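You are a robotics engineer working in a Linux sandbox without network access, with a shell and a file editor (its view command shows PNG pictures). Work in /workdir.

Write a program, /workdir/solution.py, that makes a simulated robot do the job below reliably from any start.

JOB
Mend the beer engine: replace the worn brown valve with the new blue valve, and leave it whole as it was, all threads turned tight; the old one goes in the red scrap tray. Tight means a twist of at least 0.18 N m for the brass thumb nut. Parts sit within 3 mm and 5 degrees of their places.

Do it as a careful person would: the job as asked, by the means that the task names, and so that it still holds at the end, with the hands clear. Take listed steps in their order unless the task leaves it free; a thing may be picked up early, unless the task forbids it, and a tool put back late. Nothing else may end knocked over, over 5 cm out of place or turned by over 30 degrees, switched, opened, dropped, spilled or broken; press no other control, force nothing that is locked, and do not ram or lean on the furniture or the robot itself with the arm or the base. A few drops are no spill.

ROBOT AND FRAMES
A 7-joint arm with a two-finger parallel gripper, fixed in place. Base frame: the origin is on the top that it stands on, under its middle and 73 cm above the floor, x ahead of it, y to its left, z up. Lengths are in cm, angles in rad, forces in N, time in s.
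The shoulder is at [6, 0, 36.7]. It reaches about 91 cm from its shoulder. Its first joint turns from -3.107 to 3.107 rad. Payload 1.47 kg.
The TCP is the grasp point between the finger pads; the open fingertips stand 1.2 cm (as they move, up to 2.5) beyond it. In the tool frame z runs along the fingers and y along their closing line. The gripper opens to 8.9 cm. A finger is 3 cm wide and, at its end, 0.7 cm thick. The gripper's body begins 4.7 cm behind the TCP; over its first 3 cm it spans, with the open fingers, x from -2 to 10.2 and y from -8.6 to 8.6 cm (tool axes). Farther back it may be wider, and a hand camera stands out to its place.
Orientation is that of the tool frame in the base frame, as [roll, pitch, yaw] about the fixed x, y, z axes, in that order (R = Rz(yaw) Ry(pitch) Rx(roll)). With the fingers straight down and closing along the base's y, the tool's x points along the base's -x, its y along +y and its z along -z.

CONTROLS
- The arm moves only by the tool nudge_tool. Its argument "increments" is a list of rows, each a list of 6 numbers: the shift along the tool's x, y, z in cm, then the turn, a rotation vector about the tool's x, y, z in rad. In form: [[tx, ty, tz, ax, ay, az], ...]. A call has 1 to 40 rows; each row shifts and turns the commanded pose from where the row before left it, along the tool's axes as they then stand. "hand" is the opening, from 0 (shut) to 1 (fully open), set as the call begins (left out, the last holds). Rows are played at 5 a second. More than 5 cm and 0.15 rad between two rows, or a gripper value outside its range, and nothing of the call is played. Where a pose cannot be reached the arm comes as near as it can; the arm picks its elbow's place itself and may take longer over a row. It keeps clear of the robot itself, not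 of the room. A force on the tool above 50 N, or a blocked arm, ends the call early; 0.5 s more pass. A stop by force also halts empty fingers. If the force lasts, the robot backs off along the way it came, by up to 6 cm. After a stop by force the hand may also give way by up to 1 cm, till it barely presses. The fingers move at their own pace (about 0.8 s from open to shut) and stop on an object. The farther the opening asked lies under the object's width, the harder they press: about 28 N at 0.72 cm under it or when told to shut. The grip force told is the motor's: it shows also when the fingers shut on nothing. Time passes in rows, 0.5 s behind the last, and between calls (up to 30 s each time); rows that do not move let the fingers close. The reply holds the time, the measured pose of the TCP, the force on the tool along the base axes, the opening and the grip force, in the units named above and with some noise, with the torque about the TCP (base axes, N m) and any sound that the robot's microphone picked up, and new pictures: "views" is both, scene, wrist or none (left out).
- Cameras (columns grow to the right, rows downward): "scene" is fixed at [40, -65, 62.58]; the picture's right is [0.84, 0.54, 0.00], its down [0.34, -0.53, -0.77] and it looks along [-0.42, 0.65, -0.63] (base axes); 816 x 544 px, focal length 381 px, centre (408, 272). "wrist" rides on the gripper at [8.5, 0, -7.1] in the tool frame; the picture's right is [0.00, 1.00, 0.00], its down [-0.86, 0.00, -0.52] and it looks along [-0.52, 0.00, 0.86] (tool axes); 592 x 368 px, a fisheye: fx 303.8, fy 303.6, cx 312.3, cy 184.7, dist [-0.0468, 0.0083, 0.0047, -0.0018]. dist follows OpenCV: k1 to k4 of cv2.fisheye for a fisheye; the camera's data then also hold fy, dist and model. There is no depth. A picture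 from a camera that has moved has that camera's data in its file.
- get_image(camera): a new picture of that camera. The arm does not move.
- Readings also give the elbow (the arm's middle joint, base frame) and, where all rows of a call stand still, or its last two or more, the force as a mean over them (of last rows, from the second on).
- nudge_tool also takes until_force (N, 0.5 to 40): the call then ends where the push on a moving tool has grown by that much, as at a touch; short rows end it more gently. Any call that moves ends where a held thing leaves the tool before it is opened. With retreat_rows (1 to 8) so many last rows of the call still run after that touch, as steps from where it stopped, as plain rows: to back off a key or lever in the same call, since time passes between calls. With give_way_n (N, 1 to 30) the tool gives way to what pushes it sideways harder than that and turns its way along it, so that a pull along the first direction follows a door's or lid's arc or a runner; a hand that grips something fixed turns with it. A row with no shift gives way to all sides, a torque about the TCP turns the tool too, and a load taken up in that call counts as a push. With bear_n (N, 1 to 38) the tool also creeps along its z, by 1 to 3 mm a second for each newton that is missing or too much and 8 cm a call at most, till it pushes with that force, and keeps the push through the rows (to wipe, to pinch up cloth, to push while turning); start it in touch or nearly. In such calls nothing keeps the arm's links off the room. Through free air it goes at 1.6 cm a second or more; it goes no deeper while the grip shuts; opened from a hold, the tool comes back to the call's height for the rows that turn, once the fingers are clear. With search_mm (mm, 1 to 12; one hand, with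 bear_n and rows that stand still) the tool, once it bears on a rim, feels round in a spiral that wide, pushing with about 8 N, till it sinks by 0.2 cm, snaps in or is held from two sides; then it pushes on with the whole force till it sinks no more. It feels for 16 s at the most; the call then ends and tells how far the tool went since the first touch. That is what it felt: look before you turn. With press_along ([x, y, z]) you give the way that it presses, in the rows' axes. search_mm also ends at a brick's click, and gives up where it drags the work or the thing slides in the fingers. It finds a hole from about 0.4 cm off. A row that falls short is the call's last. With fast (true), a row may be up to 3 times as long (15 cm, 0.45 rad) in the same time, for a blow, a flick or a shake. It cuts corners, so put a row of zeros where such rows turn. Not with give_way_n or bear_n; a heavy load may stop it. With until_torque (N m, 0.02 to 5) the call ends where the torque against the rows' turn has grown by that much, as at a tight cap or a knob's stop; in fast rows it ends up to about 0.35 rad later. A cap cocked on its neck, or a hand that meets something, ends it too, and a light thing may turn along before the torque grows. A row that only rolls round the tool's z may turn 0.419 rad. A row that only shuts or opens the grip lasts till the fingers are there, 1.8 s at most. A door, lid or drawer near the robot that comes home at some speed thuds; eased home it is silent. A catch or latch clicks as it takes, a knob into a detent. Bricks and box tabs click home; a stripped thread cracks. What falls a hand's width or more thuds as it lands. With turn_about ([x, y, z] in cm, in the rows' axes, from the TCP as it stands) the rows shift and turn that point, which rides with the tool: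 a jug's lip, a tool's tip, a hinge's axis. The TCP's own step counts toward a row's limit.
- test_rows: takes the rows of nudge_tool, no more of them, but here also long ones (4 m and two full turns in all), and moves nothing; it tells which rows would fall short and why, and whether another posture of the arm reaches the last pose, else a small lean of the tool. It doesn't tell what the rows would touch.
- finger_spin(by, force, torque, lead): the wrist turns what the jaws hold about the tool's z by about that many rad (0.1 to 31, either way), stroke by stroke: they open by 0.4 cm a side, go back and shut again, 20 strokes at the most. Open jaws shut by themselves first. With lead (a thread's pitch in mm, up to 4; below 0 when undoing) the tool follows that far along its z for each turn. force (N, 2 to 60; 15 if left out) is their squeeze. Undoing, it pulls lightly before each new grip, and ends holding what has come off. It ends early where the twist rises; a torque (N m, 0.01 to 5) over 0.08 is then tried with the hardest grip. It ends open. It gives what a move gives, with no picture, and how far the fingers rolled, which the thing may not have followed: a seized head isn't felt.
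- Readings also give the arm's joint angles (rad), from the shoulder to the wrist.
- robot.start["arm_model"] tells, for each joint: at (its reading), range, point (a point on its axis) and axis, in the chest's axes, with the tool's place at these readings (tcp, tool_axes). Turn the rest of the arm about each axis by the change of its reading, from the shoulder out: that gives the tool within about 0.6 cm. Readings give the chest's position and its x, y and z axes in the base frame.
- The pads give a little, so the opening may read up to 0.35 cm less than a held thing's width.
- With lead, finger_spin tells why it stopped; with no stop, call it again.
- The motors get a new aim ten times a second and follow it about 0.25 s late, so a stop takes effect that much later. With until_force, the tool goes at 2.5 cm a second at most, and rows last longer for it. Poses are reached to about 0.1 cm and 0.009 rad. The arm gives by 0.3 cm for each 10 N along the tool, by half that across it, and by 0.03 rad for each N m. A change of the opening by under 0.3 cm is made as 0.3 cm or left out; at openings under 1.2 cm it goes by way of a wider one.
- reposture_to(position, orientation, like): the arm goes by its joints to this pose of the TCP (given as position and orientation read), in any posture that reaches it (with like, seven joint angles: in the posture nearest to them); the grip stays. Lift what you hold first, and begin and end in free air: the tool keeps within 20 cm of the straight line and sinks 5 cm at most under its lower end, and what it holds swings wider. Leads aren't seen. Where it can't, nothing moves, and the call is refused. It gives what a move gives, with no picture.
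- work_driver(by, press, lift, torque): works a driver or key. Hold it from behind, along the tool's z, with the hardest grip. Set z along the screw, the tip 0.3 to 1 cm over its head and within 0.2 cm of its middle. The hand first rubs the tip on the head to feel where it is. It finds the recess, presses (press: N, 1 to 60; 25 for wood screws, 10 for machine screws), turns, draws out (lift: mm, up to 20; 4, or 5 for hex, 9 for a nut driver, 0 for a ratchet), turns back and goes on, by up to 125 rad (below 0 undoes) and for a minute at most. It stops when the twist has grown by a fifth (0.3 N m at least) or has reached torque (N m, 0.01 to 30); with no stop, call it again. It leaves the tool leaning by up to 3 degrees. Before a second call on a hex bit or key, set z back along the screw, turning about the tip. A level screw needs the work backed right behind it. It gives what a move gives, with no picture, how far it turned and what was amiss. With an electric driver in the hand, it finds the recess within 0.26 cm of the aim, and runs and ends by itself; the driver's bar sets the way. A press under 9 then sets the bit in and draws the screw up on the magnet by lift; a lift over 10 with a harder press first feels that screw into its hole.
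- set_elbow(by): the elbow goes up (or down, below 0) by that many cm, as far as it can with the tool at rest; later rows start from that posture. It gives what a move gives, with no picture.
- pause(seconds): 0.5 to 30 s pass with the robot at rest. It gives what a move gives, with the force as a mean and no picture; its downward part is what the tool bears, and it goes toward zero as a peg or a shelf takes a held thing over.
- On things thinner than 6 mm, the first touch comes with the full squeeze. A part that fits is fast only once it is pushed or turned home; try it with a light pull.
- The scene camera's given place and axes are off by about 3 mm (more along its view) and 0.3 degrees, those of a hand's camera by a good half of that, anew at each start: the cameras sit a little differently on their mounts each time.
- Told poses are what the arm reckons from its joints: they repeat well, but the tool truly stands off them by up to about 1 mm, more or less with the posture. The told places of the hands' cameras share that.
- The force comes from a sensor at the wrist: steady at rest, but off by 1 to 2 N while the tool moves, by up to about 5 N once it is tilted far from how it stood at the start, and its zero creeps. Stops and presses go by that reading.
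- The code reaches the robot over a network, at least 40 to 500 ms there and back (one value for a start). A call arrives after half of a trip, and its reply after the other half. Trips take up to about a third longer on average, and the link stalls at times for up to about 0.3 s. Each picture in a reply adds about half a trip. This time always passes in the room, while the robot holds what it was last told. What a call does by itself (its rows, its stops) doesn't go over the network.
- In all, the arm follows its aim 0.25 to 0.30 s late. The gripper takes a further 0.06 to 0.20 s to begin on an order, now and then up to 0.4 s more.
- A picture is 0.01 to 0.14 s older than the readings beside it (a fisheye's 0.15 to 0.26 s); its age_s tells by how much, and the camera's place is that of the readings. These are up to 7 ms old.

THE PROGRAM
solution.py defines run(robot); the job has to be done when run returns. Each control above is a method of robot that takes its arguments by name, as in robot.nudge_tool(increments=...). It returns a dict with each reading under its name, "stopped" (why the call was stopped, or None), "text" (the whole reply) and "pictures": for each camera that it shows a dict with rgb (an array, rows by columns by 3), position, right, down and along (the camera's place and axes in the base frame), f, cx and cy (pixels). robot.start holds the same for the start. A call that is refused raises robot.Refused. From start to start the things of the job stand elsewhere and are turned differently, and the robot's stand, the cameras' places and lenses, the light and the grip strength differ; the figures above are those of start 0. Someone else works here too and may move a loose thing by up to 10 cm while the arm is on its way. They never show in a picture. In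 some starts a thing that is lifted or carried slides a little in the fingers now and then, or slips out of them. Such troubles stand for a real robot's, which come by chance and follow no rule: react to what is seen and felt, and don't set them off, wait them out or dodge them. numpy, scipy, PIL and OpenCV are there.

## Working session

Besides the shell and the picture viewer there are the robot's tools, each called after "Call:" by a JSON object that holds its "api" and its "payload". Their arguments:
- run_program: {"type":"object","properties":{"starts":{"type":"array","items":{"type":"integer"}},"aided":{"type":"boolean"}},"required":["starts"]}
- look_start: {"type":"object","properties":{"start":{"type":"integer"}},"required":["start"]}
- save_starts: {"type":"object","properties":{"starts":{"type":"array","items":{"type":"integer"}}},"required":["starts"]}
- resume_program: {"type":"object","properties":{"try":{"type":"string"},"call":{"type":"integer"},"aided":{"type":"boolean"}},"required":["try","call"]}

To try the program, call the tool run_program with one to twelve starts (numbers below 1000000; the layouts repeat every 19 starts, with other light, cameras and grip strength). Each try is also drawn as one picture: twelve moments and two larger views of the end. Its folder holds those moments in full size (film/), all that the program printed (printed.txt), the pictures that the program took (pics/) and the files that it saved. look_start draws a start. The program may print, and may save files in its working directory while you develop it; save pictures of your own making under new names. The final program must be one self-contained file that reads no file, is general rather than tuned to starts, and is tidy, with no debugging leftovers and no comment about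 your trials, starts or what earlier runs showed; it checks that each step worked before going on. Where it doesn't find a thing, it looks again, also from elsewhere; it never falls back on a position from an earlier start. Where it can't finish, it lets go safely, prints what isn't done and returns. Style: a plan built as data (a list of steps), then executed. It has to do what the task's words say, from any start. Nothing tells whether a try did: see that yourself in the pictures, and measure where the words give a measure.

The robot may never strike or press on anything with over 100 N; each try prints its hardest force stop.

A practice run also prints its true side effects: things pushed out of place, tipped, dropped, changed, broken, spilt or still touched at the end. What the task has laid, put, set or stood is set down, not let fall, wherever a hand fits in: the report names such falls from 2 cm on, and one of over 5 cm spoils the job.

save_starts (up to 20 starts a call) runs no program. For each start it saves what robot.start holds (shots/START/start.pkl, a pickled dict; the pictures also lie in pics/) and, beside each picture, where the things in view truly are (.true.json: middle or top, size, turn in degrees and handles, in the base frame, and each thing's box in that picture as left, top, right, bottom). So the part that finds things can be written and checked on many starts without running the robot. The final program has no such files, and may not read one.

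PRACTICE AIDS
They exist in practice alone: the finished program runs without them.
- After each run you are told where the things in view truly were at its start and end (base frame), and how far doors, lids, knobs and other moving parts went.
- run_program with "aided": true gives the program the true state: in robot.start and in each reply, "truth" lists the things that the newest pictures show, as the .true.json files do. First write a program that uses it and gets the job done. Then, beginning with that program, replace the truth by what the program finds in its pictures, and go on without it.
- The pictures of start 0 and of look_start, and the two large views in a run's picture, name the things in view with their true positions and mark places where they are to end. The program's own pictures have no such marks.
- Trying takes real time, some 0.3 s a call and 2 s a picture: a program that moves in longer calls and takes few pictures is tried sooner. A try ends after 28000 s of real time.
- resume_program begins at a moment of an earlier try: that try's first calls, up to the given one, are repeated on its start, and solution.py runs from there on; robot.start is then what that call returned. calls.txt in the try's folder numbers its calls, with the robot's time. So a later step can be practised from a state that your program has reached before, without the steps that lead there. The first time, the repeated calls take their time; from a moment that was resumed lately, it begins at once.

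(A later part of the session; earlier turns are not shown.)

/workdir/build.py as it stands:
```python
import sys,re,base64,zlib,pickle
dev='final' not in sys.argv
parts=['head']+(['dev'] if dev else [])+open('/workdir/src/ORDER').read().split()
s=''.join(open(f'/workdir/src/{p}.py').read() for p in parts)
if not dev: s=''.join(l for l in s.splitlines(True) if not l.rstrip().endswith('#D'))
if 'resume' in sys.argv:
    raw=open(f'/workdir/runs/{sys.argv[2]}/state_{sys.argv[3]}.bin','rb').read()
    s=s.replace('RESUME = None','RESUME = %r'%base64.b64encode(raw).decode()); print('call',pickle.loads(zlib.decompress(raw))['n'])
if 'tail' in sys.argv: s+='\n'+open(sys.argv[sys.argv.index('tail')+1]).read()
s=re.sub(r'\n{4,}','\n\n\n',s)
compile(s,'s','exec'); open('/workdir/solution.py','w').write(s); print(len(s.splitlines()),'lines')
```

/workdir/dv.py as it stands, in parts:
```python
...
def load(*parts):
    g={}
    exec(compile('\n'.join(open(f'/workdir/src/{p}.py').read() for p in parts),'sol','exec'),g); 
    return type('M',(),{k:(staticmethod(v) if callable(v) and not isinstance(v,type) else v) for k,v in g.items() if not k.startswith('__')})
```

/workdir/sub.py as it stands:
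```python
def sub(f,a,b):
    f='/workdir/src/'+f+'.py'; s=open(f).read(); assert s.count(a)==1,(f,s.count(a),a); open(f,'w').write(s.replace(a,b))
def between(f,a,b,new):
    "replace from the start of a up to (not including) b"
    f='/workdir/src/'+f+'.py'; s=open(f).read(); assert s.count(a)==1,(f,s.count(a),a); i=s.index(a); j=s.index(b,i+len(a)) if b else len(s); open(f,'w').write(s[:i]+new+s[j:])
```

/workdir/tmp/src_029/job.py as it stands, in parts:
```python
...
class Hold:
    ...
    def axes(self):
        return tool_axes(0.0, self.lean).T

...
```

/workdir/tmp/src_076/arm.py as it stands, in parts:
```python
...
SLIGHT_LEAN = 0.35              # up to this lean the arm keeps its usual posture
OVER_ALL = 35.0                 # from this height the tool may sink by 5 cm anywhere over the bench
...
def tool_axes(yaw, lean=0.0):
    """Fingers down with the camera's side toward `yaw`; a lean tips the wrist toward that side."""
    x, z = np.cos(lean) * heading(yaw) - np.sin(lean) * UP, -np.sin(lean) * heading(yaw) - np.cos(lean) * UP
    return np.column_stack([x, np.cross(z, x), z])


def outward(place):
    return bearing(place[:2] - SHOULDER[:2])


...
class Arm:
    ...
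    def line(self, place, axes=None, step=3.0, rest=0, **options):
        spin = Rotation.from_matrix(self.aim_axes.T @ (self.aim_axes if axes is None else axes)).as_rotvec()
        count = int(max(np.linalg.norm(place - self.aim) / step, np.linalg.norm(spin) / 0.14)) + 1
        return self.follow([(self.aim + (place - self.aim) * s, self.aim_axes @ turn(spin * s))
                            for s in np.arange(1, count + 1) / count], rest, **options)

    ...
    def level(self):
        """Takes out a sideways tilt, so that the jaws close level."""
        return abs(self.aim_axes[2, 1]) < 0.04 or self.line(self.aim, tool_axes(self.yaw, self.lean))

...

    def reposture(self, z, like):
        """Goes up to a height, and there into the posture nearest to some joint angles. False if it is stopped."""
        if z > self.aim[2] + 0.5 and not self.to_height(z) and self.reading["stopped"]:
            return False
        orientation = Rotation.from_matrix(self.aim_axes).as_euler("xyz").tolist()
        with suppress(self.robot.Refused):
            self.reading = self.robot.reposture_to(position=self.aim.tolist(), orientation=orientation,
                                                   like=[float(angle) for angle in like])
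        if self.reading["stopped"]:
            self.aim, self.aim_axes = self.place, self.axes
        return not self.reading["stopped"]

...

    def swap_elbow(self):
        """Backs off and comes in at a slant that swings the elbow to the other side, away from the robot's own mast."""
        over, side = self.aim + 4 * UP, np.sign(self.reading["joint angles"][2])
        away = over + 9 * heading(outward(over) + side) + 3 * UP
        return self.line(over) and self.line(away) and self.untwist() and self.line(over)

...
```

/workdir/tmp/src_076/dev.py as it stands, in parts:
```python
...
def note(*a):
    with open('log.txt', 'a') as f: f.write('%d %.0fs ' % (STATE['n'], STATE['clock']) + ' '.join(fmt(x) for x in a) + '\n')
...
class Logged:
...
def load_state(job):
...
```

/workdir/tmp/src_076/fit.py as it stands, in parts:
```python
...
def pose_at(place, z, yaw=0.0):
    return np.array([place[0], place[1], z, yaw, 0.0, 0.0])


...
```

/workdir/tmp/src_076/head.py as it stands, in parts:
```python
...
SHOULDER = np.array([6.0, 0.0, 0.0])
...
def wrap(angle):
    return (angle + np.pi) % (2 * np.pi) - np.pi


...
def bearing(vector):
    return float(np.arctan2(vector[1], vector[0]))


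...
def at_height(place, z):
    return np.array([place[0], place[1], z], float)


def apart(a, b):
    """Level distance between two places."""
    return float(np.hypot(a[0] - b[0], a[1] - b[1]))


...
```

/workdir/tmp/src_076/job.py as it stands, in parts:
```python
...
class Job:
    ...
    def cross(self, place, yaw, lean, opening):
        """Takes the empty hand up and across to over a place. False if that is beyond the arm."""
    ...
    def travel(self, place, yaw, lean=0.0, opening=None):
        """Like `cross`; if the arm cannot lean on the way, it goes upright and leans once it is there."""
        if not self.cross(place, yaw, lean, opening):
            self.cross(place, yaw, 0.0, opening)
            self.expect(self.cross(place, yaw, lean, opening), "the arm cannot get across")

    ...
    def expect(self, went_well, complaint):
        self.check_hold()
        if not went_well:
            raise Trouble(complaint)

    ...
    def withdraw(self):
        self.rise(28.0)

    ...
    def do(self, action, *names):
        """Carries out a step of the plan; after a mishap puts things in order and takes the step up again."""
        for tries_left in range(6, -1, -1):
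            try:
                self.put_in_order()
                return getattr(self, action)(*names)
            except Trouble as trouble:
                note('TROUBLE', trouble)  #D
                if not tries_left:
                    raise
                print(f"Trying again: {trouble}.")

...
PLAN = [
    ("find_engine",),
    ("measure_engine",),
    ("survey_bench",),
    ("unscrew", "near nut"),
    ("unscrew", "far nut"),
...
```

```bash
cd /workdir; tail -22 runs/078_start532/log.txt | cut -c1-330 | head -14; cat > exp/x532.py <<'E'
def run(robot):
    robot = Logged(robot); job = Job(robot); arm = job.arm
    load_state(job); arm.aim, arm.aim_axes = arm.place, tool_axes(bearing(arm.axes[:, 0]))
    nut = job.things["near nut"]; nut.pose, nut.last = None, pose_at(arm.place, 5)
    try:
        job.do(*PLAN[3]); job.withdraw(); print('done')
    except (Trouble, robot.Refused) as e:
        import traceback; note('END', traceback.format_exc()); print(e)
E
python3 build.py resume 078_start532 3 tail exp/x532.py
```

```text
662 1040s hold near nut [0.05 -0.00 2.70] -0.00 seen [-0.05 0.004 2.74] w 2.76 H[0.019 -0.03 2.70]t0
662 1040s carry 18 ([-10.00 -11.00 2.00] [-11.00 -8.00 5.00] [-12.00 -4.00 5.00] [-10.00 1.00 7.00] [-9.00 2.00 13.00] [-6.00 2.00 15.00])
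664 1047s !! heard: thud
664 1047s !! stopped in row 16: the held thing left the tool; the commanded pose is now the measured one
665 1048s TROUBLE the near nut slipped out of the fingers
703 1108s guess near nut 0.36 [20.49 -56.53 2.74 -2.93 0.09 -2.11] T(-14.14 16.95 z11.4 t0 y42.0)
715 1158s checked () ()
715 1158s guess near nut 0.35 [-3.89 -12.37 0.35 1.40 -0.86 0.26] T(-0.78 0.91 z-0.4 t90 y-44.0)
731 1189s checked ((0.42 [-3.64 -10.00 1.36 -2.51 1.04 -1.10])) T(-0.32 -0.38 z-0.4 t90 y-44.0)
731 1189s grip near nut inf 2.34 0.00
731 1189s TROUBLE there is no room to grip the near nut
731 1189s grip near nut inf 2.34 0.00
731 1189s TROUBLE there is no room to grip the near nut
731 1189s grip near nut inf 2.34 0.00
call 25
2196 lines
```

Call:
{"api": "resume_program", "payload": {"try": "077_start532", "call": 95, "aided": true}}

```text
start 532: the program ran to its end; ended at 302 s after 79 calls; force stops 0; side effects: none; picture: runs/079_start532/film.png
truly, at the start (base frame, cm): blue valve middle [4.4, -20.5, 1.2], turned -26.0 degrees; clear barrel middle [5.7, -35.0, 6.2], turned -90.0 degrees; piston middle [5.7, -35.0, 8.7], turned -90.0 degrees; top plate middle [5.7, -35.0, 11.4], turned -90.0 degrees; brass thumb nut middle [5.7, -30.4, 12.1], turned -90.0 degrees; brass thumb nut middle [5.7, -39.6, 12.1], turned -90.0 degrees; scrap tray top [4.9, -52.2, 0.4], turned -2.0 degrees; red scrap tray middle [4.9, -52.2, 1.4], turned -2.0 degrees; leaflet middle [29.4, -42.2, 13.3], turned -88.0 degrees
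truly, at the end (base frame, cm): blue valve middle [4.4, -20.5, 1.2], turned -26.0 degrees; clear barrel middle [5.7, -35.0, 6.2], turned -90.0 degrees; piston middle [5.7, -35.0, 8.7], turned -90.0 degrees; top plate middle [5.7, -35.0, 11.4], turned -90.0 degrees; brass thumb nut middle [-4.9, -31.5, 0.8], turned -101.0 degrees; brass thumb nut middle [5.7, -39.6, 12.1], turned -90.0 degrees; scrap tray top [4.9, -52.2, 0.4], turned -2.0 degrees; red scrap tray middle [4.9, -52.2, 1.4], turned -2.0 degrees; leaflet middle [29.4, -42.2, 13.3], turned -88.0 degrees
Trying again: the arm cannot get across.
Trying again: the arm cannot get across.
Trying again: the arm cannot get across.
Trying again: the arm cannot get across.
Trying again: the arm cannot get across.
Trying again: the arm cannot get across.
row 1 steps farther than a row can; nothing moved
```

```bash
cd /workdir && grep -v "out of reach" runs/079_start532/log.txt | cut -c1-200; python3 - <<'E'
import pickle,numpy as np
from scipy.spatial.transform import Rotation
f=open('runs/079_start532/log.pkl','rb'); L=[]
while True:
    try: L.append(pickle.load(f))
    except EOFError: break
for d in L[20:]:
    name,k=d['call']
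    if name=='test_rows': print(d['n'],'test',len(k['increments']),d['text'][:230].replace('\n',' | ')); continue
    if 'position' not in d or name=='get_image': continue
    R=Rotation.from_euler('xyz',d['orientation']).as_matrix()
    oo=[l[-22:] for l in d['text'].split('\n') if 'reach' in l]
    print(d['n'],name[:5],len(k.get('increments',[])),np.round(d['position'],1),'yaw %.2f lean %.2f side %.2f'%(np.arctan2(R[1,0],R[0,0]),np.arcsin(-R[2,0]),R[2,1]),np.round(d['joint angles'],2).tolist(),oo)
E
```

```text
37 210s guess near nut 0.65 [-5.95 -41.31 1.31 1.68 -1.37 -0.76] T(0.12 -0.04 z-0.2 t90 y29.0)
48 231s checked ((0.68 [-6.01 -41.33 1.40 1.68 -1.36 -0.72])) T(0.16 -0.03 z-0.2 t90 y29.0)
53 231s grip near nut 95.00 0.77 -0.90
71 262s hold near nut [0.72 0.00 3.36] 0.64 seen None w 2.76 H[-0.94 -0.11 3.85]t90
73 262s park near nut [-3.50 -10.50 0.00] -1.57 4 0.80
73 262s carry 24 ([4.00 -13.00 2.00] [3.00 -13.00 2.00] [3.00 -12.00 3.00] [3.00 -12.00 3.00] [3.00 -11.00 3.00] [2.00 -11.00 3.00] [2.00 -10.00 3.00] [-1.00 -10.00 3.00])
79 277s down near nut [-4.92 -31.49 0.04 3.14 -0.001 0.001] False [0.20 0.10 0.00] T(0.02 -0.01 z0.0 t1 y-101.0)
85 285s TROUBLE the arm cannot get across
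89 289s TROUBLE the arm cannot get across
92 292s TROUBLE the arm cannot get across
96 296s TROUBLE the arm cannot get across
99 298s TROUBLE the arm cannot get across
103 302s TROUBLE the arm cannot get across
103 302s END Traceback (most recent call last):
  File "solution.py", line 2194, in run
    job.do(*PLAN[3]); job.withdraw(); print('done')
    ~~~~~~^^^^^^^^^^
  File "solution.py", line 2130, in do
    self.put_in_order()
    ~~~~~~~~~~~~~~~~~^^
  File "solution.py", line 2117, in put_in_order
    self.search(thing)
    ~~~~~~~~~~~^^^^^^^
  File "solution.py", line 1392, in search
    views += [self.view_from(*viewpoint) for viewpoint in some]
              ~~~~~~~~~~~~~~^^^^^^^^^^^^
  File "solution.py", line 1246, in view_from
    self.travel(place, yaw, opening=FULL_OPENING)
    ~~~~~~~~~~~^^^^^^^^^^^^^^^^^^^^^^^^^^^^^^^^^^
  File "solution.py", line 1212, in travel
    if not self.cross(place, yaw, lean, opening):
           ~~~~~~~~~~^^^^^^^^^^^^^^^^^^^^^^^^^^^
  File "solution.py", line 1206, in cross
    arrived = arm.untwist() and arm.go_round(at_height(place, z), yaw, lean, **options)
                                ~~~~~~~~~~~~^^^^^^^^^^^^^^^^^^^^^^^^^^^^^^^^^^^^^^^^^^^
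  File "solution.py", line 937, in go_round
    return self.follow(path_through(self.route(place, yaw, lean), 3.0), **options)
           ~~~~~~~~~~~^^^^^^^^^^^^^^^^^^^^^^^^^^^^^^^^^^^^^^^^^^^^^^^^^^^^^^^^^^^^
  File "solution.py", line 883, in follow
    self.reading = self.robot.nudge_tool(increments=rows, **options)
                   ~~~~~~~~~~~~~~~~~~~~~^^^^^^^^^^^^^^^^^^^^^^^^^^^^
  File "solution.py", line 102, in call
    r = getattr(s.r, name)(**k); STATE['n'] += 1
           ~~~~~~~~~~~~^^
Refused: row 1 steps farther than a row can; nothing moved

46 nudge 17 [ -6.2 -40.7  19. ] yaw 0.23 lean -0.00 side 0.00 [-1.96, 0.08, 0.09, 2.39, -0.01, 0.67, -2.09] []
47 nudge 5 [ -6.3 -40.6  11.7] yaw 0.23 lean -0.00 side 0.00 [-1.93, 0.26, 0.06, 2.42, -0.04, 0.46, -2.07] []
49 test 14 every row is in reach
50 test 14 every row is in reach
51 test 14 every row is in reach
52 test 14 every row is in reach
53 test 6 every row is in reach
54 nudge 3 [ -6.3 -40.6  19. ] yaw 0.23 lean -0.00 side 0.00 [-1.92, 0.07, 0.06, 2.4, -0.01, 0.68, -2.09] []
55 nudge 13 [ -7.5 -38.6  19. ] yaw -1.09 lean -0.90 side -0.00 [-2.11, 0.01, -0.09, 2.65, 1.6, 0.78, -2.51] []
56 nudge 1 [ -7.5 -38.6  19. ] yaw -1.09 lean -0.90 side -0.00 [-2.11, 0.01, -0.09, 2.65, 1.6, 0.78, -2.51] []
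57 nudge 13 [ -7.4 -38.6   6.8] yaw -1.09 lean -0.90 side -0.00 [-2.19, 0.47, -0.03, 2.51, 1.88, 0.85, -2.93] []
58 nudge 2 [ -7.4 -38.6   6.8] yaw -1.09 lean -0.90 side -0.00 [-2.19, 0.47, -0.03, 2.51, 1.88, 0.85, -2.93] []
59 nudge 1 [ -7.4 -38.6   6.8] yaw -1.09 lean -0.90 side -0.00 [-2.19, 0.47, -0.03, 2.51, 1.88, 0.85, -2.93] []
60 nudge 4 [ -7.5 -38.6   2.9] yaw -1.09 lean -0.90 side -0.00 [-2.21, 0.62, -0.02, 2.44, 1.94, 0.87, -3.03] []
61 nudge 2 [ -7.5 -38.6   2.9] yaw -1.09 lean -0.90 side -0.00 [-2.21, 0.61, -0.02, 2.44, 1.94, 0.87, -3.03] []
62 nudge 2 [ -7.4 -38.6   3. ] yaw -1.09 lean -0.90 side -0.00 [-2.21, 0.61, -0.01, 2.44, 1.94, 0.87, -3.03] []
63 nudge 2 [ -7.4 -38.7   2.9] yaw -1.08 lean -0.90 side -0.00 [-2.21, 0.62, -0.02, 2.43, 1.93, 0.87, -3.03] []
64 nudge 2 [ -7.5 -38.6   2.9] yaw -1.08 lean -0.90 side 0.01 [-2.21, 0.61, -0.02, 2.44, 1.95, 0.87, -3.04] []
65 nudge 2 [ -7.4 -38.6   3. ] yaw -1.09 lean -0.90 side -0.00 [-2.21, 0.61, -0.02, 2.44, 1.94, 0.87, -3.03] []
66 nudge 2 [ -7.4 -38.6   3. ] yaw -1.09 lean -0.90 side -0.00 [-2.21, 0.61, -0.02, 2.44, 1.94, 0.87, -3.03] []
67 nudge 2 [ -7.4 -38.7   2.9] yaw -1.09 lean -0.91 side -0.00 [-2.21, 0.62, -0.02, 2.44, 1.94, 0.88, -3.03] []
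68 nudge 2 [ -7.4 -38.6   3. ] yaw -1.08 lean -0.90 side 0.00 [-2.21, 0.61, -0.02, 2.44, 1.93, 0.87, -3.03] []
69 nudge 2 [ -7.4 -38.6   3. ] yaw -1.09 lean -0.90 side -0.00 [-2.21, 0.61, -0.02, 2.44, 1.94, 0.87, -3.03] []
70 nudge 2 [ -7.4 -38.6   3. ] yaw -1.09 lean -0.90 side -0.00 [-2.21, 0.61, -0.02, 2.44, 1.94, 0.87, -3.03] []
71 nudge 1 [ -7.4 -38.6   2.9] yaw -1.09 lean -0.90 side -0.00 [-2.21, 0.61, -0.02, 2.44, 1.94, 0.87, -3.03] []
72 test 7 every row is in reach
73 test 8 every row is in reach
74 nudge 2 [ -7.4 -38.6   5.1] yaw -1.09 lean -0.90 side -0.00 [-2.2, 0.53, -0.02, 2.48, 1.91, 0.86, -2.98] []
75 nudge 23 [ -6.3 -31.4   5.7] yaw 3.13 lean 0.65 side 0.00 [-2.88, 1.16, 0.82, 1.78, 2.81, -0.91, -2.01] []
76 nudge 1 [ -6.3 -31.5   5.1] yaw 3.14 lean 0.64 side 0.00 [-2.88, 1.17, 0.81, 1.77, 2.8, -0.9, -2.01] []
77 nudge 1 [ -6.3 -31.5   5.1] yaw 3.13 lean 0.64 side 0.00 [-2.88, 1.17, 0.81, 1.77, 2.8, -0.9, -2.01] []
78 nudge 2 [ -6.4 -31.5   3.6] yaw 3.14 lean 0.64 side -0.00 [-2.87, 1.2, 0.8, 1.75, 2.78, -0.88, -2.01] []
79 nudge 30 [ -6.4 -31.5   3.2] yaw 3.14 lean 0.64 side -0.00 [-2.87, 1.22, 0.79, 1.74, 2.77, -0.88, -2.01] []
80 nudge 1 [ -6.4 -31.5   3.2] yaw 3.14 lean 0.64 side -0.00 [-2.87, 1.22, 0.79, 1.74, 2.77, -0.88, -2.01] []
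81 nudge 1 [ -6.3 -31.5   5.5] yaw 3.14 lean 0.64 side -0.00 [-2.89, 1.16, 0.83, 1.78, 2.79, -0.9, -2.0] []
82 nudge 8 [ -6.3 -31.5  27. ] yaw 3.14 lean 0.64 side -0.00 [-3.06, 0.74, 1.11, 1.83, 3.06, -1.22, -1.95] []
83 nudge 38 [ -6.4 -31.6  27. ] yaw 3.13 lean 0.64 side 0.00 [-3.06, 0.74, 1.11, 1.83, 3.06, -1.22, -1.94] [' 0.2 cm and 0.122 rad)']
84 nudge 38 [ -6.3 -31.8  26.9] yaw 3.12 lean 0.64 side 0.00 [-3.06, 0.74, 1.11, 1.83, 3.07, -1.22, -1.93] [' 0.2 cm and 0.122 rad)']
85 nudge 38 [ -6.3 -31.9  27. ] yaw 3.10 lean 0.63 side 0.01 [-3.06, 0.74, 1.1, 1.83, 3.07, -1.21, -1.92] [' 0.2 cm and 0.122 rad)']
86 nudge 38 [ -6.4 -32.   26.8] yaw 3.09 lean 0.63 side 0.01 [-3.05, 0.74, 1.1, 1.83, 3.07, -1.2, -1.91] [' 0.2 cm and 0.122 rad)']
87 nudge 1 [ -6.4 -32.   27. ] yaw 3.09 lean 0.63 side 0.01 [-3.06, 0.74, 1.1, 1.82, 3.07, -1.21, -1.91] []
88 nudge 38 [ -6.3 -32.1  27.1] yaw 3.09 lean 0.63 side 0.01 [-3.05, 0.74, 1.1, 1.82, 3.07, -1.21, -1.91] [' 0.2 cm and 0.122 rad)']
89 nudge 38 [ -6.4 -32.2  27. ] yaw 3.08 lean 0.63 side 0.02 [-3.05, 0.74, 1.1, 1.82, 3.07, -1.21, -1.9] [' 0.2 cm and 0.122 rad)']
90 nudge 38 [ -6.4 -32.3  26.9] yaw 3.07 lean 0.63 side 0.02 [-3.05, 0.74, 1.09, 1.82, 3.07, -1.2, -1.89] ['y 0.2 cm and 0.14 rad)']
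91 nudge 38 [ -6.4 -32.4  26.9] yaw 3.05 lean 0.63 side 0.02 [-3.05, 0.73, 1.09, 1.82, 3.08, -1.2, -1.88] ['y 0.2 cm and 0.14 rad)']
92 nudge 38 [ -6.3 -32.5  26.9] yaw 3.04 lean 0.63 side 0.02 [-3.05, 0.73, 1.1, 1.82, 3.08, -1.19, -1.88] ['y 0.2 cm and 0.14 rad)']
93 nudge 38 [ -6.4 -32.6  26.8] yaw 3.03 lean 0.62 side 0.02 [-3.05, 0.74, 1.11, 1.82, 3.06, -1.19, -1.85] ['y 0.2 cm and 0.14 rad)']
94 nudge 1 [ -6.4 -32.6  27. ] yaw 3.03 lean 0.62 side 0.03 [-3.06, 0.74, 1.12, 1.82, 3.06, -1.2, -1.84] []
95 nudge 38 [ -6.4 -32.8  27. ] yaw 3.02 lean 0.61 side 0.02 [-3.06, 0.74, 1.12, 1.82, 3.06, -1.18, -1.84] ['y 0.2 cm and 0.14 rad)']
96 nudge 38 [ -6.4 -32.9  26.9] yaw 3.02 lean 0.61 side 0.02 [-3.06, 0.74, 1.12, 1.82, 3.06, -1.18, -1.84] ['y 0.2 cm and 0.14 rad)']
97 nudge 37 [ -6.4 -33.   26.9] yaw 3.00 lean 0.61 side 0.03 [-3.05, 0.73, 1.11, 1.82, 3.07, -1.18, -1.82] ['y 0.2 cm and 0.14 rad)']
98 nudge 37 [ -6.4 -33.1  26.9] yaw 2.99 lean 0.61 side 0.03 [-3.05, 0.73, 1.11, 1.82, 3.07, -1.17, -1.82] ['y 0.2 cm and 0.14 rad)']
99 nudge 37 [ -6.5 -33.2  26.8] yaw 2.98 lean 0.61 side 0.03 [-3.05, 0.73, 1.11, 1.82, 3.07, -1.17, -1.81] ['y 0.2 cm and 0.14 rad)']
100 nudge 1 [ -6.5 -33.2  27. ] yaw 2.98 lean 0.61 side 0.03 [-3.05, 0.73, 1.11, 1.82, 3.07, -1.17, -1.81] []
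101 nudge 37 [ -6.5 -33.4  27. ] yaw 2.97 lean 0.61 side 0.03 [-3.05, 0.73, 1.11, 1.82, 3.07, -1.17, -1.81] ['y 0.2 cm and 0.14 rad)']
102 nudge 37 [ -6.4 -33.5  27. ] yaw 2.96 lean 0.60 side 0.03 [-3.05, 0.72, 1.11, 1.82, 3.08, -1.16, -1.79] ['y 0.2 cm and 0.14 rad)']
103 nudge 37 [ -6.5 -33.6  27. ] yaw 2.95 lean 0.60 side 0.03 [-3.05, 0.72, 1.1, 1.82, 3.08, -1.16, -1.79] ['y 0.2 cm and 0.14 rad)']
```

```bash
cd /workdir && grep -n "reposture\|untwist" src/*.py | cut -c1-140 && python3 - <<'E'
from sub import *
between('arm','    def reposture(self','    def swap_elbow','''    def reposture(self, z, axes):
        """Goes up to a height, and there into the usual posture for the tool's axes. False if it is stopped."""
        if z > self.aim[2] + 0.5 and not self.line(at_height(self.aim, z), axes) and self.reading["stopped"]:
            return False
        joints, azimuth = self.reading["joint angles"], outward(self.aim)
        usual = [azimuth, joints[1], 0.0, joints[3], 0.0, abs(joints[5]), wrap(azimuth - bearing(axes[:, 0]))]
        with suppress(self.robot.Refused):
            self.reading = self.robot.reposture_to(position=self.aim.tolist(), like=[float(angle) for angle in usual],
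                                                   orientation=Rotation.from_matrix(axes).as_euler("xyz").tolist())
            self.aim_axes = axes
        if self.reading["stopped"]:
            self.aim, self.aim_axes = self.place, self.axes
        return not self.reading["stopped"]

    def untwist(self):
        """Brings back an elbow that has wandered sideways, or a wrist that has flipped over. False if it is stopped.

        The tool sinks and swings about in this, the more the greater the twist, so it goes up first."""
        joints = self.reading["joint angles"]
        twist = max(abs(joints[2]), abs(joints[4]) * (abs(joints[4]) > 1.5))
        if twist < 0.25 or apart(self.aim, SHOULDER) < 24 or abs(self.lean) > SLIGHT_LEAN:
            return True
        return self.reposture(min(self.aim[2] + np.interp(twist, [0.4, 1.0, 1.4], [0, 5, 16]), OVER_ALL), self.aim_axes)

    def straighten(self):
        """Frees an arm that has run into the ends of its joints, and sets the tool upright. False if it is stopped."""
        return self.reposture(OVER_ALL, tool_axes(self.yaw))

''')
sub('arm','abs(self.aim_axes[2, 1]) < 0.04 or','abs(self.aim_axes[2, 1]) < 0.008 or')
sub('job','''            self.cross(place, yaw, 0.0, opening)
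''','''            if not self.cross(place, yaw, 0.0, opening):
                self.expect(self.arm.straighten(), "the hand meets something on its way")
''')
sub('job','''            except Trouble as trouble:
                note('TROUBLE\'''','''            except (Trouble, self.robot.Refused) as trouble:
                note('TROUBLE\'''')
E
python3 build.py resume 078_start532 3 tail exp/x532.py
```

```text
src/arm.py:245:    def reposture(self, z, like):
src/arm.py:251:            self.reading = self.robot.reposture_to(position=self.aim.tolist(), orientation=orientation,
src/arm.py:257:    def untwist(self):
src/arm.py:266:        return self.reposture(z, [azimuth, joints[1], 0.0, joints[3], 0.0, abs(joints[5]), wrap(azimuth - self.yaw)])
src/arm.py:272:        return self.line(over) and self.line(away) and self.untwist() and self.line(over)
src/job.py:148:        arrived = arm.untwist() and arm.go_round(at_height(place, z), yaw, lean, **options)
src/job.py:235:        self.expect(arm.untwist(), "the hand meets something on its way")
call 25
2202 lines
```

Call:
{"api": "resume_program", "payload": {"try": "077_start532", "call": 95, "aided": true}}

```text
start 532: the program ran to its end; ended at 347 s after 89 calls; force stops 0; side effects: none; picture: runs/080_start532/film.png
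truly, at the start (base frame, cm): blue valve middle [4.4, -20.5, 1.2], turned -26.0 degrees; clear barrel middle [5.7, -35.0, 6.2], turned -90.0 degrees; piston middle [5.7, -35.0, 8.7], turned -90.0 degrees; top plate middle [5.7, -35.0, 11.4], turned -90.0 degrees; brass thumb nut middle [5.7, -30.4, 12.1], turned -90.0 degrees; brass thumb nut middle [5.7, -39.6, 12.1], turned -90.0 degrees; scrap tray top [4.9, -52.2, 0.4], turned -2.0 degrees; red scrap tray middle [4.9, -52.2, 1.4], turned -2.0 degrees; leaflet middle [29.4, -42.2, 13.3], turned -88.0 degrees
truly, at the end (base frame, cm): blue valve middle [4.4, -20.5, 1.2], turned -26.0 degrees; clear barrel middle [5.7, -35.0, 6.2], turned -90.0 degrees; piston middle [5.7, -35.0, 8.7], turned -90.0 degrees; top plate middle [5.7, -35.0, 11.4], turned -90.0 degrees; brass thumb nut middle [-4.7, -31.5, 0.8], turned -103.0 degrees; brass thumb nut middle [5.7, -39.6, 12.1], turned -90.0 degrees; scrap tray top [4.9, -52.2, 0.4], turned -2.0 degrees; red scrap tray middle [4.9, -52.2, 1.4], turned -2.0 degrees; leaflet middle [29.4, -42.2, 13.3], turned -88.0 degrees
done
```

```bash
cd /workdir && cat > jt.py <<'E'
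import pickle,numpy as np,sys
from scipy.spatial.transform import Rotation
f=open(f'runs/{sys.argv[1]}/log.pkl','rb'); L=[]
while True:
    try: L.append(pickle.load(f))
    except EOFError: break
for d in L:
    if not int(sys.argv[2])<=d['n']<=int(sys.argv[3]): continue
    name,k=d['call']
    if name=='test_rows': continue
    if 'position' not in d or name=='get_image': continue
    R=Rotation.from_euler('xyz',d['orientation']).as_matrix()
    oo=[l[-22:] for l in d['text'].split('\n') if 'reach' in l]
    print(d['n'],name[:5],len(k.get('increments',[])),np.round(d['position'],1),'yaw %.2f lean %.2f side %.2f'%(np.arctan2(R[1,0],R[0,0]),np.arcsin(-R[2,0]),R[2,1]),np.round(d['joint angles'],2).tolist(),oo, d['stopped'] or '')
E
grep -v "out of reach" runs/080_start532/log.txt | cut -c1-160; python3 jt.py 080_start532 78 94
```

```text
37 210s guess near nut 0.62 [-5.97 -41.32 1.30 1.68 -1.38 -0.72] T(0.12 -0.04 z-0.2 t90 y29.0)
48 233s checked ((0.69 [-5.95 -41.30 1.41 2.51 -1.35 -0.81])) T(0.14 -0.04 z-0.2 t90 y29.0)
54 233s grip near nut 98.41 0.82 -1.00
74 266s hold near nut [0.52 -0.00 3.39] 0.57 seen None w 2.76 H[-1.29 -0.09 3.73]t90
76 266s park near nut [-3.50 -10.50 0.00] -1.57 4 0.80
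76 266s carry 24 ([4.00 -13.00 2.00] [3.00 -13.00 2.00] [3.00 -12.00 2.00] [3.00 -12.00 3.00] [3.00 -11.00 2.00] [2.00 -11.00 3.00] [2.00 -10.00 3.00] [-1.00 -1
82 284s down near nut [-4.83 -31.50 0.07 3.13 0.005 0.001] False [0.60 0.30 -0.10] T(0.13 -0.00 z0.0 t1 y-103.0)
99 316s guess near nut 0.92 [-4.70 -31.45 -0.16 -0.000 -0.009 -0.019] T(0.02 -0.06 z0.0 t0 y-103.0)
113 343s checked ((0.87 [-4.68 -31.46 -0.03 -2.79 -0.000 -0.06])) T(0.03 -0.04 z0.0 t0 y-103.0)
78 nudge 23 [ -6.3 -31.4   5.7] yaw 3.13 lean 0.57 side 0.00 [-2.84, 1.07, 0.77, 1.83, 2.83, -0.84, -2.0] [] 
79 nudge 1 [ -6.3 -31.5   5.1] yaw 3.13 lean 0.57 side 0.00 [-2.83, 1.08, 0.76, 1.82, 2.83, -0.83, -2.0] [] 
80 nudge 1 [ -6.2 -31.5   5.2] yaw 3.13 lean 0.57 side 0.00 [-2.83, 1.08, 0.76, 1.83, 2.83, -0.83, -2.0] [] 
81 nudge 2 [ -6.2 -31.5   3.6] yaw 3.13 lean 0.57 side 0.00 [-2.82, 1.12, 0.75, 1.81, 2.81, -0.81, -2.0] [] 
82 nudge 30 [ -6.2 -31.5   3.2] yaw 3.13 lean 0.57 side 0.00 [-2.82, 1.13, 0.74, 1.8, 2.8, -0.81, -2.0] [] stopped in row 6: the force on the tool changed by as much as was asked; the commanded pose now lies on the row's line, as far along as the tool got
83 nudge 1 [ -6.2 -31.5   3.2] yaw 3.13 lean 0.57 side 0.00 [-2.82, 1.13, 0.74, 1.8, 2.8, -0.81, -2.0] [] 
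84 nudge 1 [ -6.2 -31.4   5.5] yaw 3.13 lean 0.57 side 0.00 [-2.84, 1.08, 0.78, 1.83, 2.82, -0.83, -1.98] [] 
85 nudge 8 [ -6.3 -31.5  27.1] yaw 3.13 lean 0.57 side 0.00 [-3.05, 0.67, 1.09, 1.86, 3.07, -1.19, -1.95] [] 
86 nudge 38 [ -6.2 -31.6  26.9] yaw 3.11 lean 0.57 side 0.00 [-3.05, 0.67, 1.09, 1.86, 3.08, -1.18, -1.93] [' 0.1 cm and 0.105 rad)'] 
87 nudge 38 [ -6.3 -31.8  26.9] yaw 3.09 lean 0.56 side 0.01 [-3.06, 0.68, 1.1, 1.86, 3.06, -1.18, -1.9] [' 0.2 cm and 0.122 rad)'] 
88 nudge 5 [ -6.3 -31.8  35. ] yaw 3.09 lean -0.00 side -0.00 [-3.05, 0.15, 1.22, 1.91, 2.99, -1.18, -1.72] [] 
89 repos 0 [ -6.2 -31.8  35. ] yaw 3.09 lean -0.00 side 0.00 [-1.9, -0.45, -0.03, 2.41, -0.02, 1.19, 1.27] [] 
90 nudge 12 [ -0.3 -35.5  27. ] yaw -1.75 lean 0.00 side -0.00 [-1.55, -0.3, -0.19, 2.51, -0.07, 0.92, 0.06] [] 
91 nudge 3 [ -0.3 -35.5  27. ] yaw -1.75 lean 0.00 side -0.00 [-1.55, -0.3, -0.19, 2.52, -0.07, 0.92, 0.06] [] 
93 nudge 13 [ -0.3 -31.5  27. ] yaw -0.07 lean 0.00 side 0.00 [-1.34, -0.48, -0.42, 2.63, -0.23, 0.96, -1.51] [] 
94 nudge 3 [ -0.3 -31.5  27. ] yaw -0.07 lean -0.00 side 0.00 [-1.34, -0.48, -0.41, 2.63, -0.23, 0.96, -1.51] [] 
```

```bash
cd /workdir && python3 build.py && python3 - <<'E'
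import glob,re,collections
S=collections.defaultdict(list)
for f in sorted(glob.glob('runs/*_start*/printed.txt')):
    d=f.split('/')[1]; s=int(d.split('start')[1])
    src=open(f'runs/{d}/solution.py').read()
    if 'DROP' in src: continue
    n=open(f).read().count('slipped')
    if n: S[s%19].append((s,n))
for k in sorted(S): print(k,sorted(set(S[k])))
E
```

```text
2193 lines
0 [(19, 1), (38, 1), (304, 1), (437, 1), (532, 1)]
1 [(77, 1), (210, 2), (305, 2)]
2 [(40, 2), (211, 1), (306, 1), (534, 1)]
3 [(3, 1), (535, 3)]
4 [(4, 2), (42, 1), (80, 1), (118, 3), (308, 1), (517, 1)]
5 [(81, 1), (100, 1)]
6 [(44, 2)]
7 [(45, 1)]
8 [(84, 2)]
10 [(333, 1), (523, 2)]
11 [(49, 2), (201, 1), (410, 2), (505, 1)]
12 [(50, 2), (202, 1), (202, 2)]
15 [(15, 1), (53, 1), (509, 1), (509, 2)]
16 [(301, 2)]
17 [(17, 1), (55, 1), (112, 2), (511, 1)]
18 [(94, 1), (113, 2), (208, 1), (531, 1)]
```

Call:
{"api": "run_program", "payload": {"starts": [437,210,40,118,100,44,84,410,202,509,112,113], "aided": true}}

```text
start 437: the program ran to its end; ended at 1360 s after 937 calls; force stops 0; side effects: none; picture: runs/081_start437/film.png
truly, at the start (base frame, cm): blue valve middle [4.4, -20.5, 1.2], turned -26.0 degrees; clear barrel middle [5.7, -35.0, 6.2], turned -90.0 degrees; piston middle [5.7, -35.0, 8.7], turned -90.0 degrees; top plate middle [5.7, -35.0, 11.4], turned -90.0 degrees; brass thumb nut middle [5.7, -30.4, 12.1], turned -90.0 degrees; brass thumb nut middle [5.7, -39.6, 12.1], turned -90.0 degrees; scrap tray top [4.9, -52.2, 0.4], turned -2.0 degrees; leaflet middle [29.4, -42.2, 13.3], turned -88.0 degrees
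truly, at the end (base frame, cm): clear barrel middle [5.7, -35.1, 6.2], turned -90.0 degrees; piston middle [5.7, -35.1, 8.7], turned -90.0 degrees; top plate middle [5.6, -35.1, 11.4], turned -90.0 degrees; brass thumb nut middle [5.7, -30.4, 12.2], turned 164.0 degrees; brass thumb nut middle [5.7, -39.6, 12.2], turned -10.0 degrees; worn brown valve middle [5.0, -52.3, 1.6], turned -105.0 degrees; scrap tray top [4.9, -52.2, 0.4], turned -2.0 degrees; leaflet middle [29.4, -42.2, 13.3], turned -88.0 degrees; red scrap tray middle [4.9, -52.2, 1.4], turned -2.0 degrees
The beer engine is mended.

start 210: the program ran to its end; ended at 828 s after 409 calls; force stops 0; side effects: engine nut on the floor; picture: runs/081_start210/film.png
truly, at the start (base frame, cm): blue valve middle [36.8, 30.3, 1.2], turned 14.0 degrees; clear barrel middle [20.7, 28.8, 6.2], turned 45.0 degrees; piston middle [20.7, 28.8, 8.7], turned 45.0 degrees; top plate middle [20.7, 28.8, 11.4], turned 45.0 degrees; brass thumb nut middle [17.5, 25.5, 12.1], turned 45.0 degrees; brass thumb nut middle [24.0, 32.0, 12.1], turned 45.0 degrees; scrap tray top [37.4, 43.6, 0.4], turned -25.0 degrees; leaflet middle [8.1, 47.6, 13.3], turned 52.0 degrees
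truly, at the end (base frame, cm): blue valve middle [36.8, 30.3, 1.2], turned 14.0 degrees; clear barrel middle [20.7, 28.8, 6.2], turned 45.0 degrees; piston middle [20.7, 28.8, 8.7], turned 45.0 degrees; top plate middle [20.7, 28.8, 11.4], turned 45.0 degrees; brass thumb nut middle [29.0, 51.0, 0.8], turned 15.0 degrees; scrap tray top [38.5, 44.9, 0.4], turned -18.0 degrees; red scrap tray middle [38.5, 44.9, 1.4], turned -18.0 degrees; leaflet middle [8.1, 47.6, 13.3], turned 52.0 degrees
Trying again: the far nut slipped out of the fingers.
Trying again: the far nut is not to be found.
Trying again: the far nut is not to be found.
Trying again: the far nut is not to be found.
Trying again: the far nut is not to be found.
Trying again: the far nut is not to be found.
Stopped: the far nut is not to be found. Not done: unscrew far nut; remove top plate; remove piston; remove barrel; scrap old valve; fit_valve new valve; fit_barrel barrel; fit_piston piston; fit_plate top plate; run_on far nut; run_on near nut; tighten near nut; tighten far nut; tighten near nut; withdraw

start 40: the program ran to its end; ended at 1920 s after 1101 calls; force stops 0; side effects: none; picture: runs/081_start40/film.png
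truly, at the start (base frame, cm): blue valve middle [38.4, -16.0, 1.2], turned -164.0 degrees; clear barrel middle [28.8, -20.7, 6.2], turned -45.0 degrees; piston middle [28.8, -20.7, 8.7], turned -45.0 degrees; top plate middle [28.8, -20.7, 11.4], turned -45.0 degrees; brass thumb nut middle [25.5, -17.5, 12.1], turned -45.0 degrees; brass thumb nut middle [32.0, -24.0, 12.1], turned -45.0 degrees; scrap tray top [51.1, -38.0, 0.4], turned -45.0 degrees
truly, at the end (base frame, cm): clear barrel middle [28.9, -20.8, 6.2], turned -45.0 degrees; piston middle [28.8, -20.7, 8.7], turned -46.0 degrees; top plate middle [28.8, -20.7, 11.4], turned -45.0 degrees; brass thumb nut middle [25.5, -17.5, 12.1], turned -20.0 degrees; brass thumb nut middle [32.0, -24.0, 12.1], turned 12.0 degrees; worn brown valve middle [51.4, -38.4, 1.6], turned -89.0 degrees; scrap tray top [51.1, -38.0, 0.4], turned -45.0 degrees; leaflet middle [41.4, 0.0, 13.3], turned -45.0 degrees; red scrap tray middle [51.1, -38.0, 1.4], turned -45.0 degrees
Trying again: the old valve slipped out of the fingers.
The beer engine is mended.

start 118: the program ran to its end; ended at 1284 s after 931 calls; force stops 0; side effects: none; picture: runs/081_start118/film.png
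truly, at the start (base frame, cm): blue valve middle [51.0, 2.3, 1.2], turned -24.0 degrees; clear barrel middle [35.0, 5.7, 6.2], turned 0.0 degrees; piston middle [35.0, 5.7, 8.7], turned 0.0 degrees; top plate middle [35.0, 5.7, 11.4], turned 0.0 degrees; brass thumb nut middle [30.4, 5.7, 12.1], turned 0.0 degrees; brass thumb nut middle [39.6, 5.7, 12.1], turned 0.0 degrees; scrap tray top [63.0, 9.2, 0.4], turned 0.0 degrees; leaflet middle [41.8, 30.6, 13.3], turned -1.0 degrees
truly, at the end (base frame, cm): clear barrel middle [35.1, 5.7, 6.2], turned 0.0 degrees; piston middle [35.1, 5.7, 8.7], turned 0.0 degrees; top plate middle [35.1, 5.7, 11.4], turned 0.0 degrees; brass thumb nut middle [30.4, 5.7, 12.2], turned 53.0 degrees; brass thumb nut middle [39.6, 5.7, 12.2], turned 75.0 degrees; worn brown valve middle [63.1, 9.2, 1.6], turned -13.0 degrees; scrap tray top [63.0, 9.2, 0.4], turned 0.0 degrees; leaflet middle [41.8, 30.6, 13.3], turned -1.0 degrees; red scrap tray middle [63.0, 9.2, 1.4], turned 0.0 degrees
The beer engine is mended.

start 100: the program ran to its end; ended at 844 s after 504 calls; force stops 0; side effects: none; picture: runs/081_start100/film.png
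truly, at the start (base frame, cm): blue valve middle [50.7, -2.3, 1.2], turned -97.0 degrees; clear barrel middle [30.0, 5.7, 6.2], turned 0.0 degrees; piston middle [30.0, 5.7, 8.7], turned 0.0 degrees; top plate middle [30.0, 5.7, 11.4], turned 0.0 degrees; brass thumb nut middle [25.4, 5.7, 12.1], turned 0.0 degrees; brass thumb nut middle [34.6, 5.7, 12.1], turned 0.0 degrees; scrap tray top [55.3, 9.7, 0.4], turned -17.0 degrees
truly, at the end (base frame, cm): clear barrel middle [30.0, 5.5, 6.2], turned 31.0 degrees; piston middle [30.0, 5.5, 8.7], turned 0.0 degrees; top plate middle [27.4, 17.6, 1.2], turned -2.0 degrees; brass thumb nut middle [34.2, -6.1, 0.8], turned 64.0 degrees; brass thumb nut middle [44.1, 3.7, 0.8], turned 100.0 degrees; worn brown valve middle [55.5, 10.0, 1.6], turned -31.0 degrees; scrap tray top [55.3, 9.7, 0.4], turned -17.0 degrees; leaflet middle [35.2, 29.7, 13.3], turned -2.0 degrees; red scrap tray middle [55.3, 9.7, 1.4], turned -17.0 degrees
Trying again: the far nut slipped out of the fingers.
Trying again: the top plate slipped out of the fingers.
Trying again: there is no room to grip the top plate.
Trying again: there is no room to grip the top plate.
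Trying again: there is no room to grip the top plate.
Trying again: there is no room to grip the top plate.
Trying again: there is no room to grip the top plate.
Stopped: there is no room to grip the top plate. Not done: fit_plate top plate; run_on far nut; run_on near nut; tighten near nut; tighten far nut; tighten near nut; withdraw

start 44: the program ran to its end; ended at 1479 s after 881 calls; force stops 0; side effects: none; picture: runs/081_start44/film.png
truly, at the start (base frame, cm): blue valve middle [42.4, -30.8, 1.2], turned 2.0 degrees; clear barrel middle [28.8, -20.7, 6.2], turned -45.0 degrees; piston middle [28.8, -20.7, 8.7], turned -45.0 degrees; top plate middle [28.8, -20.7, 11.4], turned -45.0 degrees; brass thumb nut middle [25.5, -17.5, 12.1], turned -45.0 degrees; brass thumb nut middle [32.0, -24.0, 12.1], turned -45.0 degrees; scrap tray top [51.1, -38.0, 0.4], turned -45.0 degrees; leaflet middle [39.4, -1.6, 13.3], turned -54.0 degrees
truly, at the end (base frame, cm): clear barrel middle [28.9, -20.8, 6.2], turned -42.0 degrees; piston middle [28.9, -20.8, 8.7], turned -42.0 degrees; top plate middle [28.8, -20.8, 11.4], turned -45.0 degrees; brass thumb nut middle [25.5, -17.5, 12.2], turned 12.0 degrees; brass thumb nut middle [32.0, -24.0, 12.2], turned 6.0 degrees; worn brown valve middle [51.1, -38.2, 1.6], turned -58.0 degrees; scrap tray top [51.1, -38.0, 0.4], turned -45.0 degrees; leaflet middle [39.4, -1.6, 13.3], turned -54.0 degrees; red scrap tray middle [51.1, -38.0, 1.4], turned -45.0 degrees
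The beer engine is mended.

start 84: the program ran to its end; ended at 1398 s after 979 calls; force stops 0; side effects: none; picture: runs/081_start84/film.png
truly, at the start (base frame, cm): blue valve middle [36.2, 34.6, 1.2], turned -67.0 degrees; clear barrel middle [24.2, 25.2, 6.2], turned 45.0 degrees; piston middle [24.2, 25.2, 8.7], turned 45.0 degrees; top plate middle [24.2, 25.2, 11.4], turned 45.0 degrees; brass thumb nut middle [21.0, 22.0, 12.1], turned 45.0 degrees; brass thumb nut middle [27.5, 28.5, 12.1], turned 45.0 degrees; scrap tray top [41.6, 47.5, 0.4], turned 45.0 degrees; red scrap tray middle [41.6, 47.5, 1.4], turned 45.0 degrees; leaflet middle [8.6, 41.6, 13.3], turned 45.0 degrees
truly, at the end (base frame, cm): clear barrel middle [24.2, 25.3, 6.2], turned 45.0 degrees; piston middle [24.3, 25.3, 8.7], turned 45.0 degrees; top plate middle [24.3, 25.3, 11.4], turned 45.0 degrees; brass thumb nut middle [21.0, 22.0, 12.1], turned 68.0 degrees; brass thumb nut middle [27.5, 28.5, 12.1], turned 108.0 degrees; worn brown valve middle [41.7, 47.5, 1.6], turned 34.0 degrees; scrap tray top [41.6, 47.5, 0.4], turned 45.0 degrees; leaflet middle [8.6, 41.6, 13.3], turned 45.0 degrees; red scrap tray middle [41.6, 47.5, 1.4], turned 45.0 degrees
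The beer engine is mended.

start 410: the program ran to its end; ended at 1738 s after 1018 calls; force stops 0; side effects: none; picture: runs/081_start410/film.png
truly, at the start (base frame, cm): blue valve middle [26.9, 36.6, 1.2], turned 77.0 degrees; clear barrel middle [20.7, 21.7, 6.2], turned 45.0 degrees; piston middle [20.7, 21.7, 8.7], turned 45.0 degrees; top plate middle [20.7, 21.7, 11.4], turned 45.0 degrees; brass thumb nut middle [17.5, 18.5, 12.1], turned 45.0 degrees; brass thumb nut middle [24.0, 25.0, 12.1], turned 45.0 degrees; scrap tray top [38.0, 44.0, 0.4], turned 45.0 degrees; leaflet middle [8.5, 42.6, 13.3], turned 44.0 degrees
truly, at the end (base frame, cm): clear barrel middle [20.7, 21.8, 6.2], turned 46.0 degrees; piston middle [20.7, 21.8, 8.7], turned 45.0 degrees; top plate middle [20.7, 21.8, 11.4], turned 45.0 degrees; brass thumb nut middle [17.5, 18.5, 12.2], turned 91.0 degrees; brass thumb nut middle [24.0, 25.0, 12.2], turned -67.0 degrees; worn brown valve middle [38.1, 44.1, 1.6], turned 31.0 degrees; scrap tray top [38.0, 44.0, 0.4], turned 45.0 degrees; leaflet middle [8.5, 42.6, 13.3], turned 44.0 degrees; red scrap tray middle [38.0, 44.0, 1.4], turned 45.0 degrees
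Trying again: the far nut slipped out of the fingers.
The beer engine is mended.

start 202: the program ran to its end; ended at 1493 s after 939 calls; force stops 0; side effects: none; picture: runs/081_start202/film.png
truly, at the start (base frame, cm): blue valve middle [23.7, -21.0, 1.2], turned -73.0 degrees; clear barrel middle [24.3, -35.0, 6.2], turned 90.0 degrees; piston middle [24.3, -35.0, 8.7], turned 90.0 degrees; top plate middle [24.3, -35.0, 11.4], turned 90.0 degrees; brass thumb nut middle [24.3, -39.6, 12.1], turned 90.0 degrees; brass thumb nut middle [24.3, -30.4, 12.1], turned 90.0 degrees; scrap tray top [25.6, -9.2, 0.4], turned 106.0 degrees; red scrap tray middle [25.6, -9.2, 1.4], turned 106.0 degrees
truly, at the end (base frame, cm): clear barrel middle [24.3, -35.1, 6.2], turned 89.0 degrees; piston middle [24.3, -35.1, 8.7], turned 87.0 degrees; top plate middle [24.4, -35.1, 11.4], turned 90.0 degrees; brass thumb nut middle [24.3, -39.6, 12.2], turned 76.0 degrees; brass thumb nut middle [24.3, -30.4, 12.2], turned 116.0 degrees; worn brown valve middle [26.3, -11.5, 1.6], turned 93.0 degrees; scrap tray top [25.6, -9.2, 0.4], turned 106.0 degrees; leaflet middle [2.6, -35.6, 13.3], turned 87.0 degrees; red scrap tray middle [25.6, -9.2, 1.4], turned 106.0 degrees
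truly, parts that move: orange gas valve turns from 0 (shut) to 90 (open) degrees: 0 at the start, 0 to 0 on the way, 0 at the end
Trying again: the top plate slipped out of the fingers.
The beer engine is mended.

start 509: the program ran to its end; ended at 1298 s after 940 calls; force stops 0; side effects: none; picture: runs/081_start509/film.png
truly, at the start (base frame, cm): blue valve middle [14.5, -43.0, 1.2], turned 42.0 degrees; clear barrel middle [5.7, -35.0, 6.2], turned -90.0 degrees; piston middle [5.7, -35.0, 8.7], turned -90.0 degrees; top plate middle [5.7, -35.0, 11.4], turned -90.0 degrees; brass thumb nut middle [5.7, -30.4, 12.1], turned -90.0 degrees; brass thumb nut middle [5.7, -39.6, 12.1], turned -90.0 degrees; scrap tray top [10.2, -55.2, 0.4], turned 22.0 degrees; leaflet middle [30.0, -34.5, 13.3], turned -89.0 degrees
truly, at the end (base frame, cm): clear barrel middle [5.8, -35.1, 6.2], turned -90.0 degrees; piston middle [5.8, -35.1, 8.7], turned -90.0 degrees; top plate middle [5.7, -35.0, 11.4], turned -90.0 degrees; brass thumb nut middle [5.7, -30.4, 12.1], turned -66.0 degrees; brass thumb nut middle [5.7, -39.6, 12.1], turned -39.0 degrees; worn brown valve middle [10.2, -55.5, 1.6], turned -81.0 degrees; scrap tray top [10.2, -55.2, 0.4], turned 22.0 degrees; leaflet middle [30.0, -34.5, 13.3], turned -89.0 degrees; red scrap tray middle [10.2, -55.2, 1.4], turned 22.0 degrees
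truly, parts that move: orange gas valve turns from 0 (shut) to 90 (open) degrees: 0 at the start, 0 to 0 on the way, 0 at the end
The beer engine is mended.

start 112: the program ran to its end; ended at 1900 s after 1590 calls; force stops 0; side effects: none; picture: runs/081_start112/film.png
truly, at the start (base frame, cm): blue valve middle [14.3, 34.4, 1.2], turned 29.0 degrees; clear barrel middle [20.7, 28.8, 6.2], turned 45.0 degrees; piston middle [20.7, 28.8, 8.7], turned 45.0 degrees; top plate middle [20.7, 28.8, 11.4], turned 45.0 degrees; brass thumb nut middle [17.5, 25.5, 12.1], turned 45.0 degrees; brass thumb nut middle [24.0, 32.0, 12.1], turned 45.0 degrees; scrap tray top [38.0, 51.1, 0.4], turned 45.0 degrees; leaflet middle [4.5, 43.7, 13.3], turned 46.0 degrees
truly, at the end (base frame, cm): clear barrel middle [20.7, 28.9, 6.2], turned 45.0 degrees; piston middle [20.8, 28.8, 8.7], turned 45.0 degrees; top plate middle [20.7, 28.8, 11.4], turned 45.0 degrees; brass thumb nut middle [17.5, 25.5, 12.2], turned 78.0 degrees; brass thumb nut middle [24.0, 32.0, 12.2], turned 86.0 degrees; worn brown valve middle [38.3, 51.3, 1.6], turned 117.0 degrees; scrap tray top [38.0, 51.1, 0.4], turned 45.0 degrees; leaflet middle [4.5, 43.7, 13.3], turned 46.0 degrees; red scrap tray middle [38.0, 51.1, 1.4], turned 45.0 degrees
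Trying again: the far nut slipped out of the fingers.
Trying again: the old valve slipped out of the fingers.
The beer engine is mended.

start 113: the program ran to its end; ended at 1312 s after 907 calls; force stops 0; side effects: none; picture: runs/081_start113/film.png
truly, at the start (base frame, cm): blue valve middle [39.8, -28.0, 1.2], turned -70.0 degrees; clear barrel middle [21.7, -20.7, 6.2], turned -45.0 degrees; piston middle [21.7, -20.7, 8.7], turned -45.0 degrees; top plate middle [21.7, -20.7, 11.4], turned -45.0 degrees; brass thumb nut middle [18.5, -17.5, 12.1], turned -45.0 degrees; brass thumb nut middle [25.0, -24.0, 12.1], turned -45.0 degrees; scrap tray top [35.6, -39.4, 0.4], turned 83.0 degrees; red scrap tray middle [35.6, -39.4, 1.4], turned 83.0 degrees; leaflet middle [42.5, -8.1, 13.3], turned -44.0 degrees
truly, at the end (base frame, cm): clear barrel middle [21.7, -20.7, 6.2], turned -11.0 degrees; piston middle [21.8, -20.7, 8.7], turned -44.0 degrees; top plate middle [21.7, -20.8, 11.4], turned -46.0 degrees; brass thumb nut middle [18.5, -17.5, 12.2], turned 29.0 degrees; brass thumb nut middle [25.0, -24.0, 12.2], turned 46.0 degrees; worn brown valve middle [35.8, -39.4, 1.6], turned -21.0 degrees; scrap tray top [35.6, -39.4, 0.4], turned 83.0 degrees; leaflet middle [42.5, -8.1, 13.3], turned -44.0 degrees; red scrap tray middle [35.6, -39.4, 1.4], turned 83.0 degrees
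The beer engine is mended.
```

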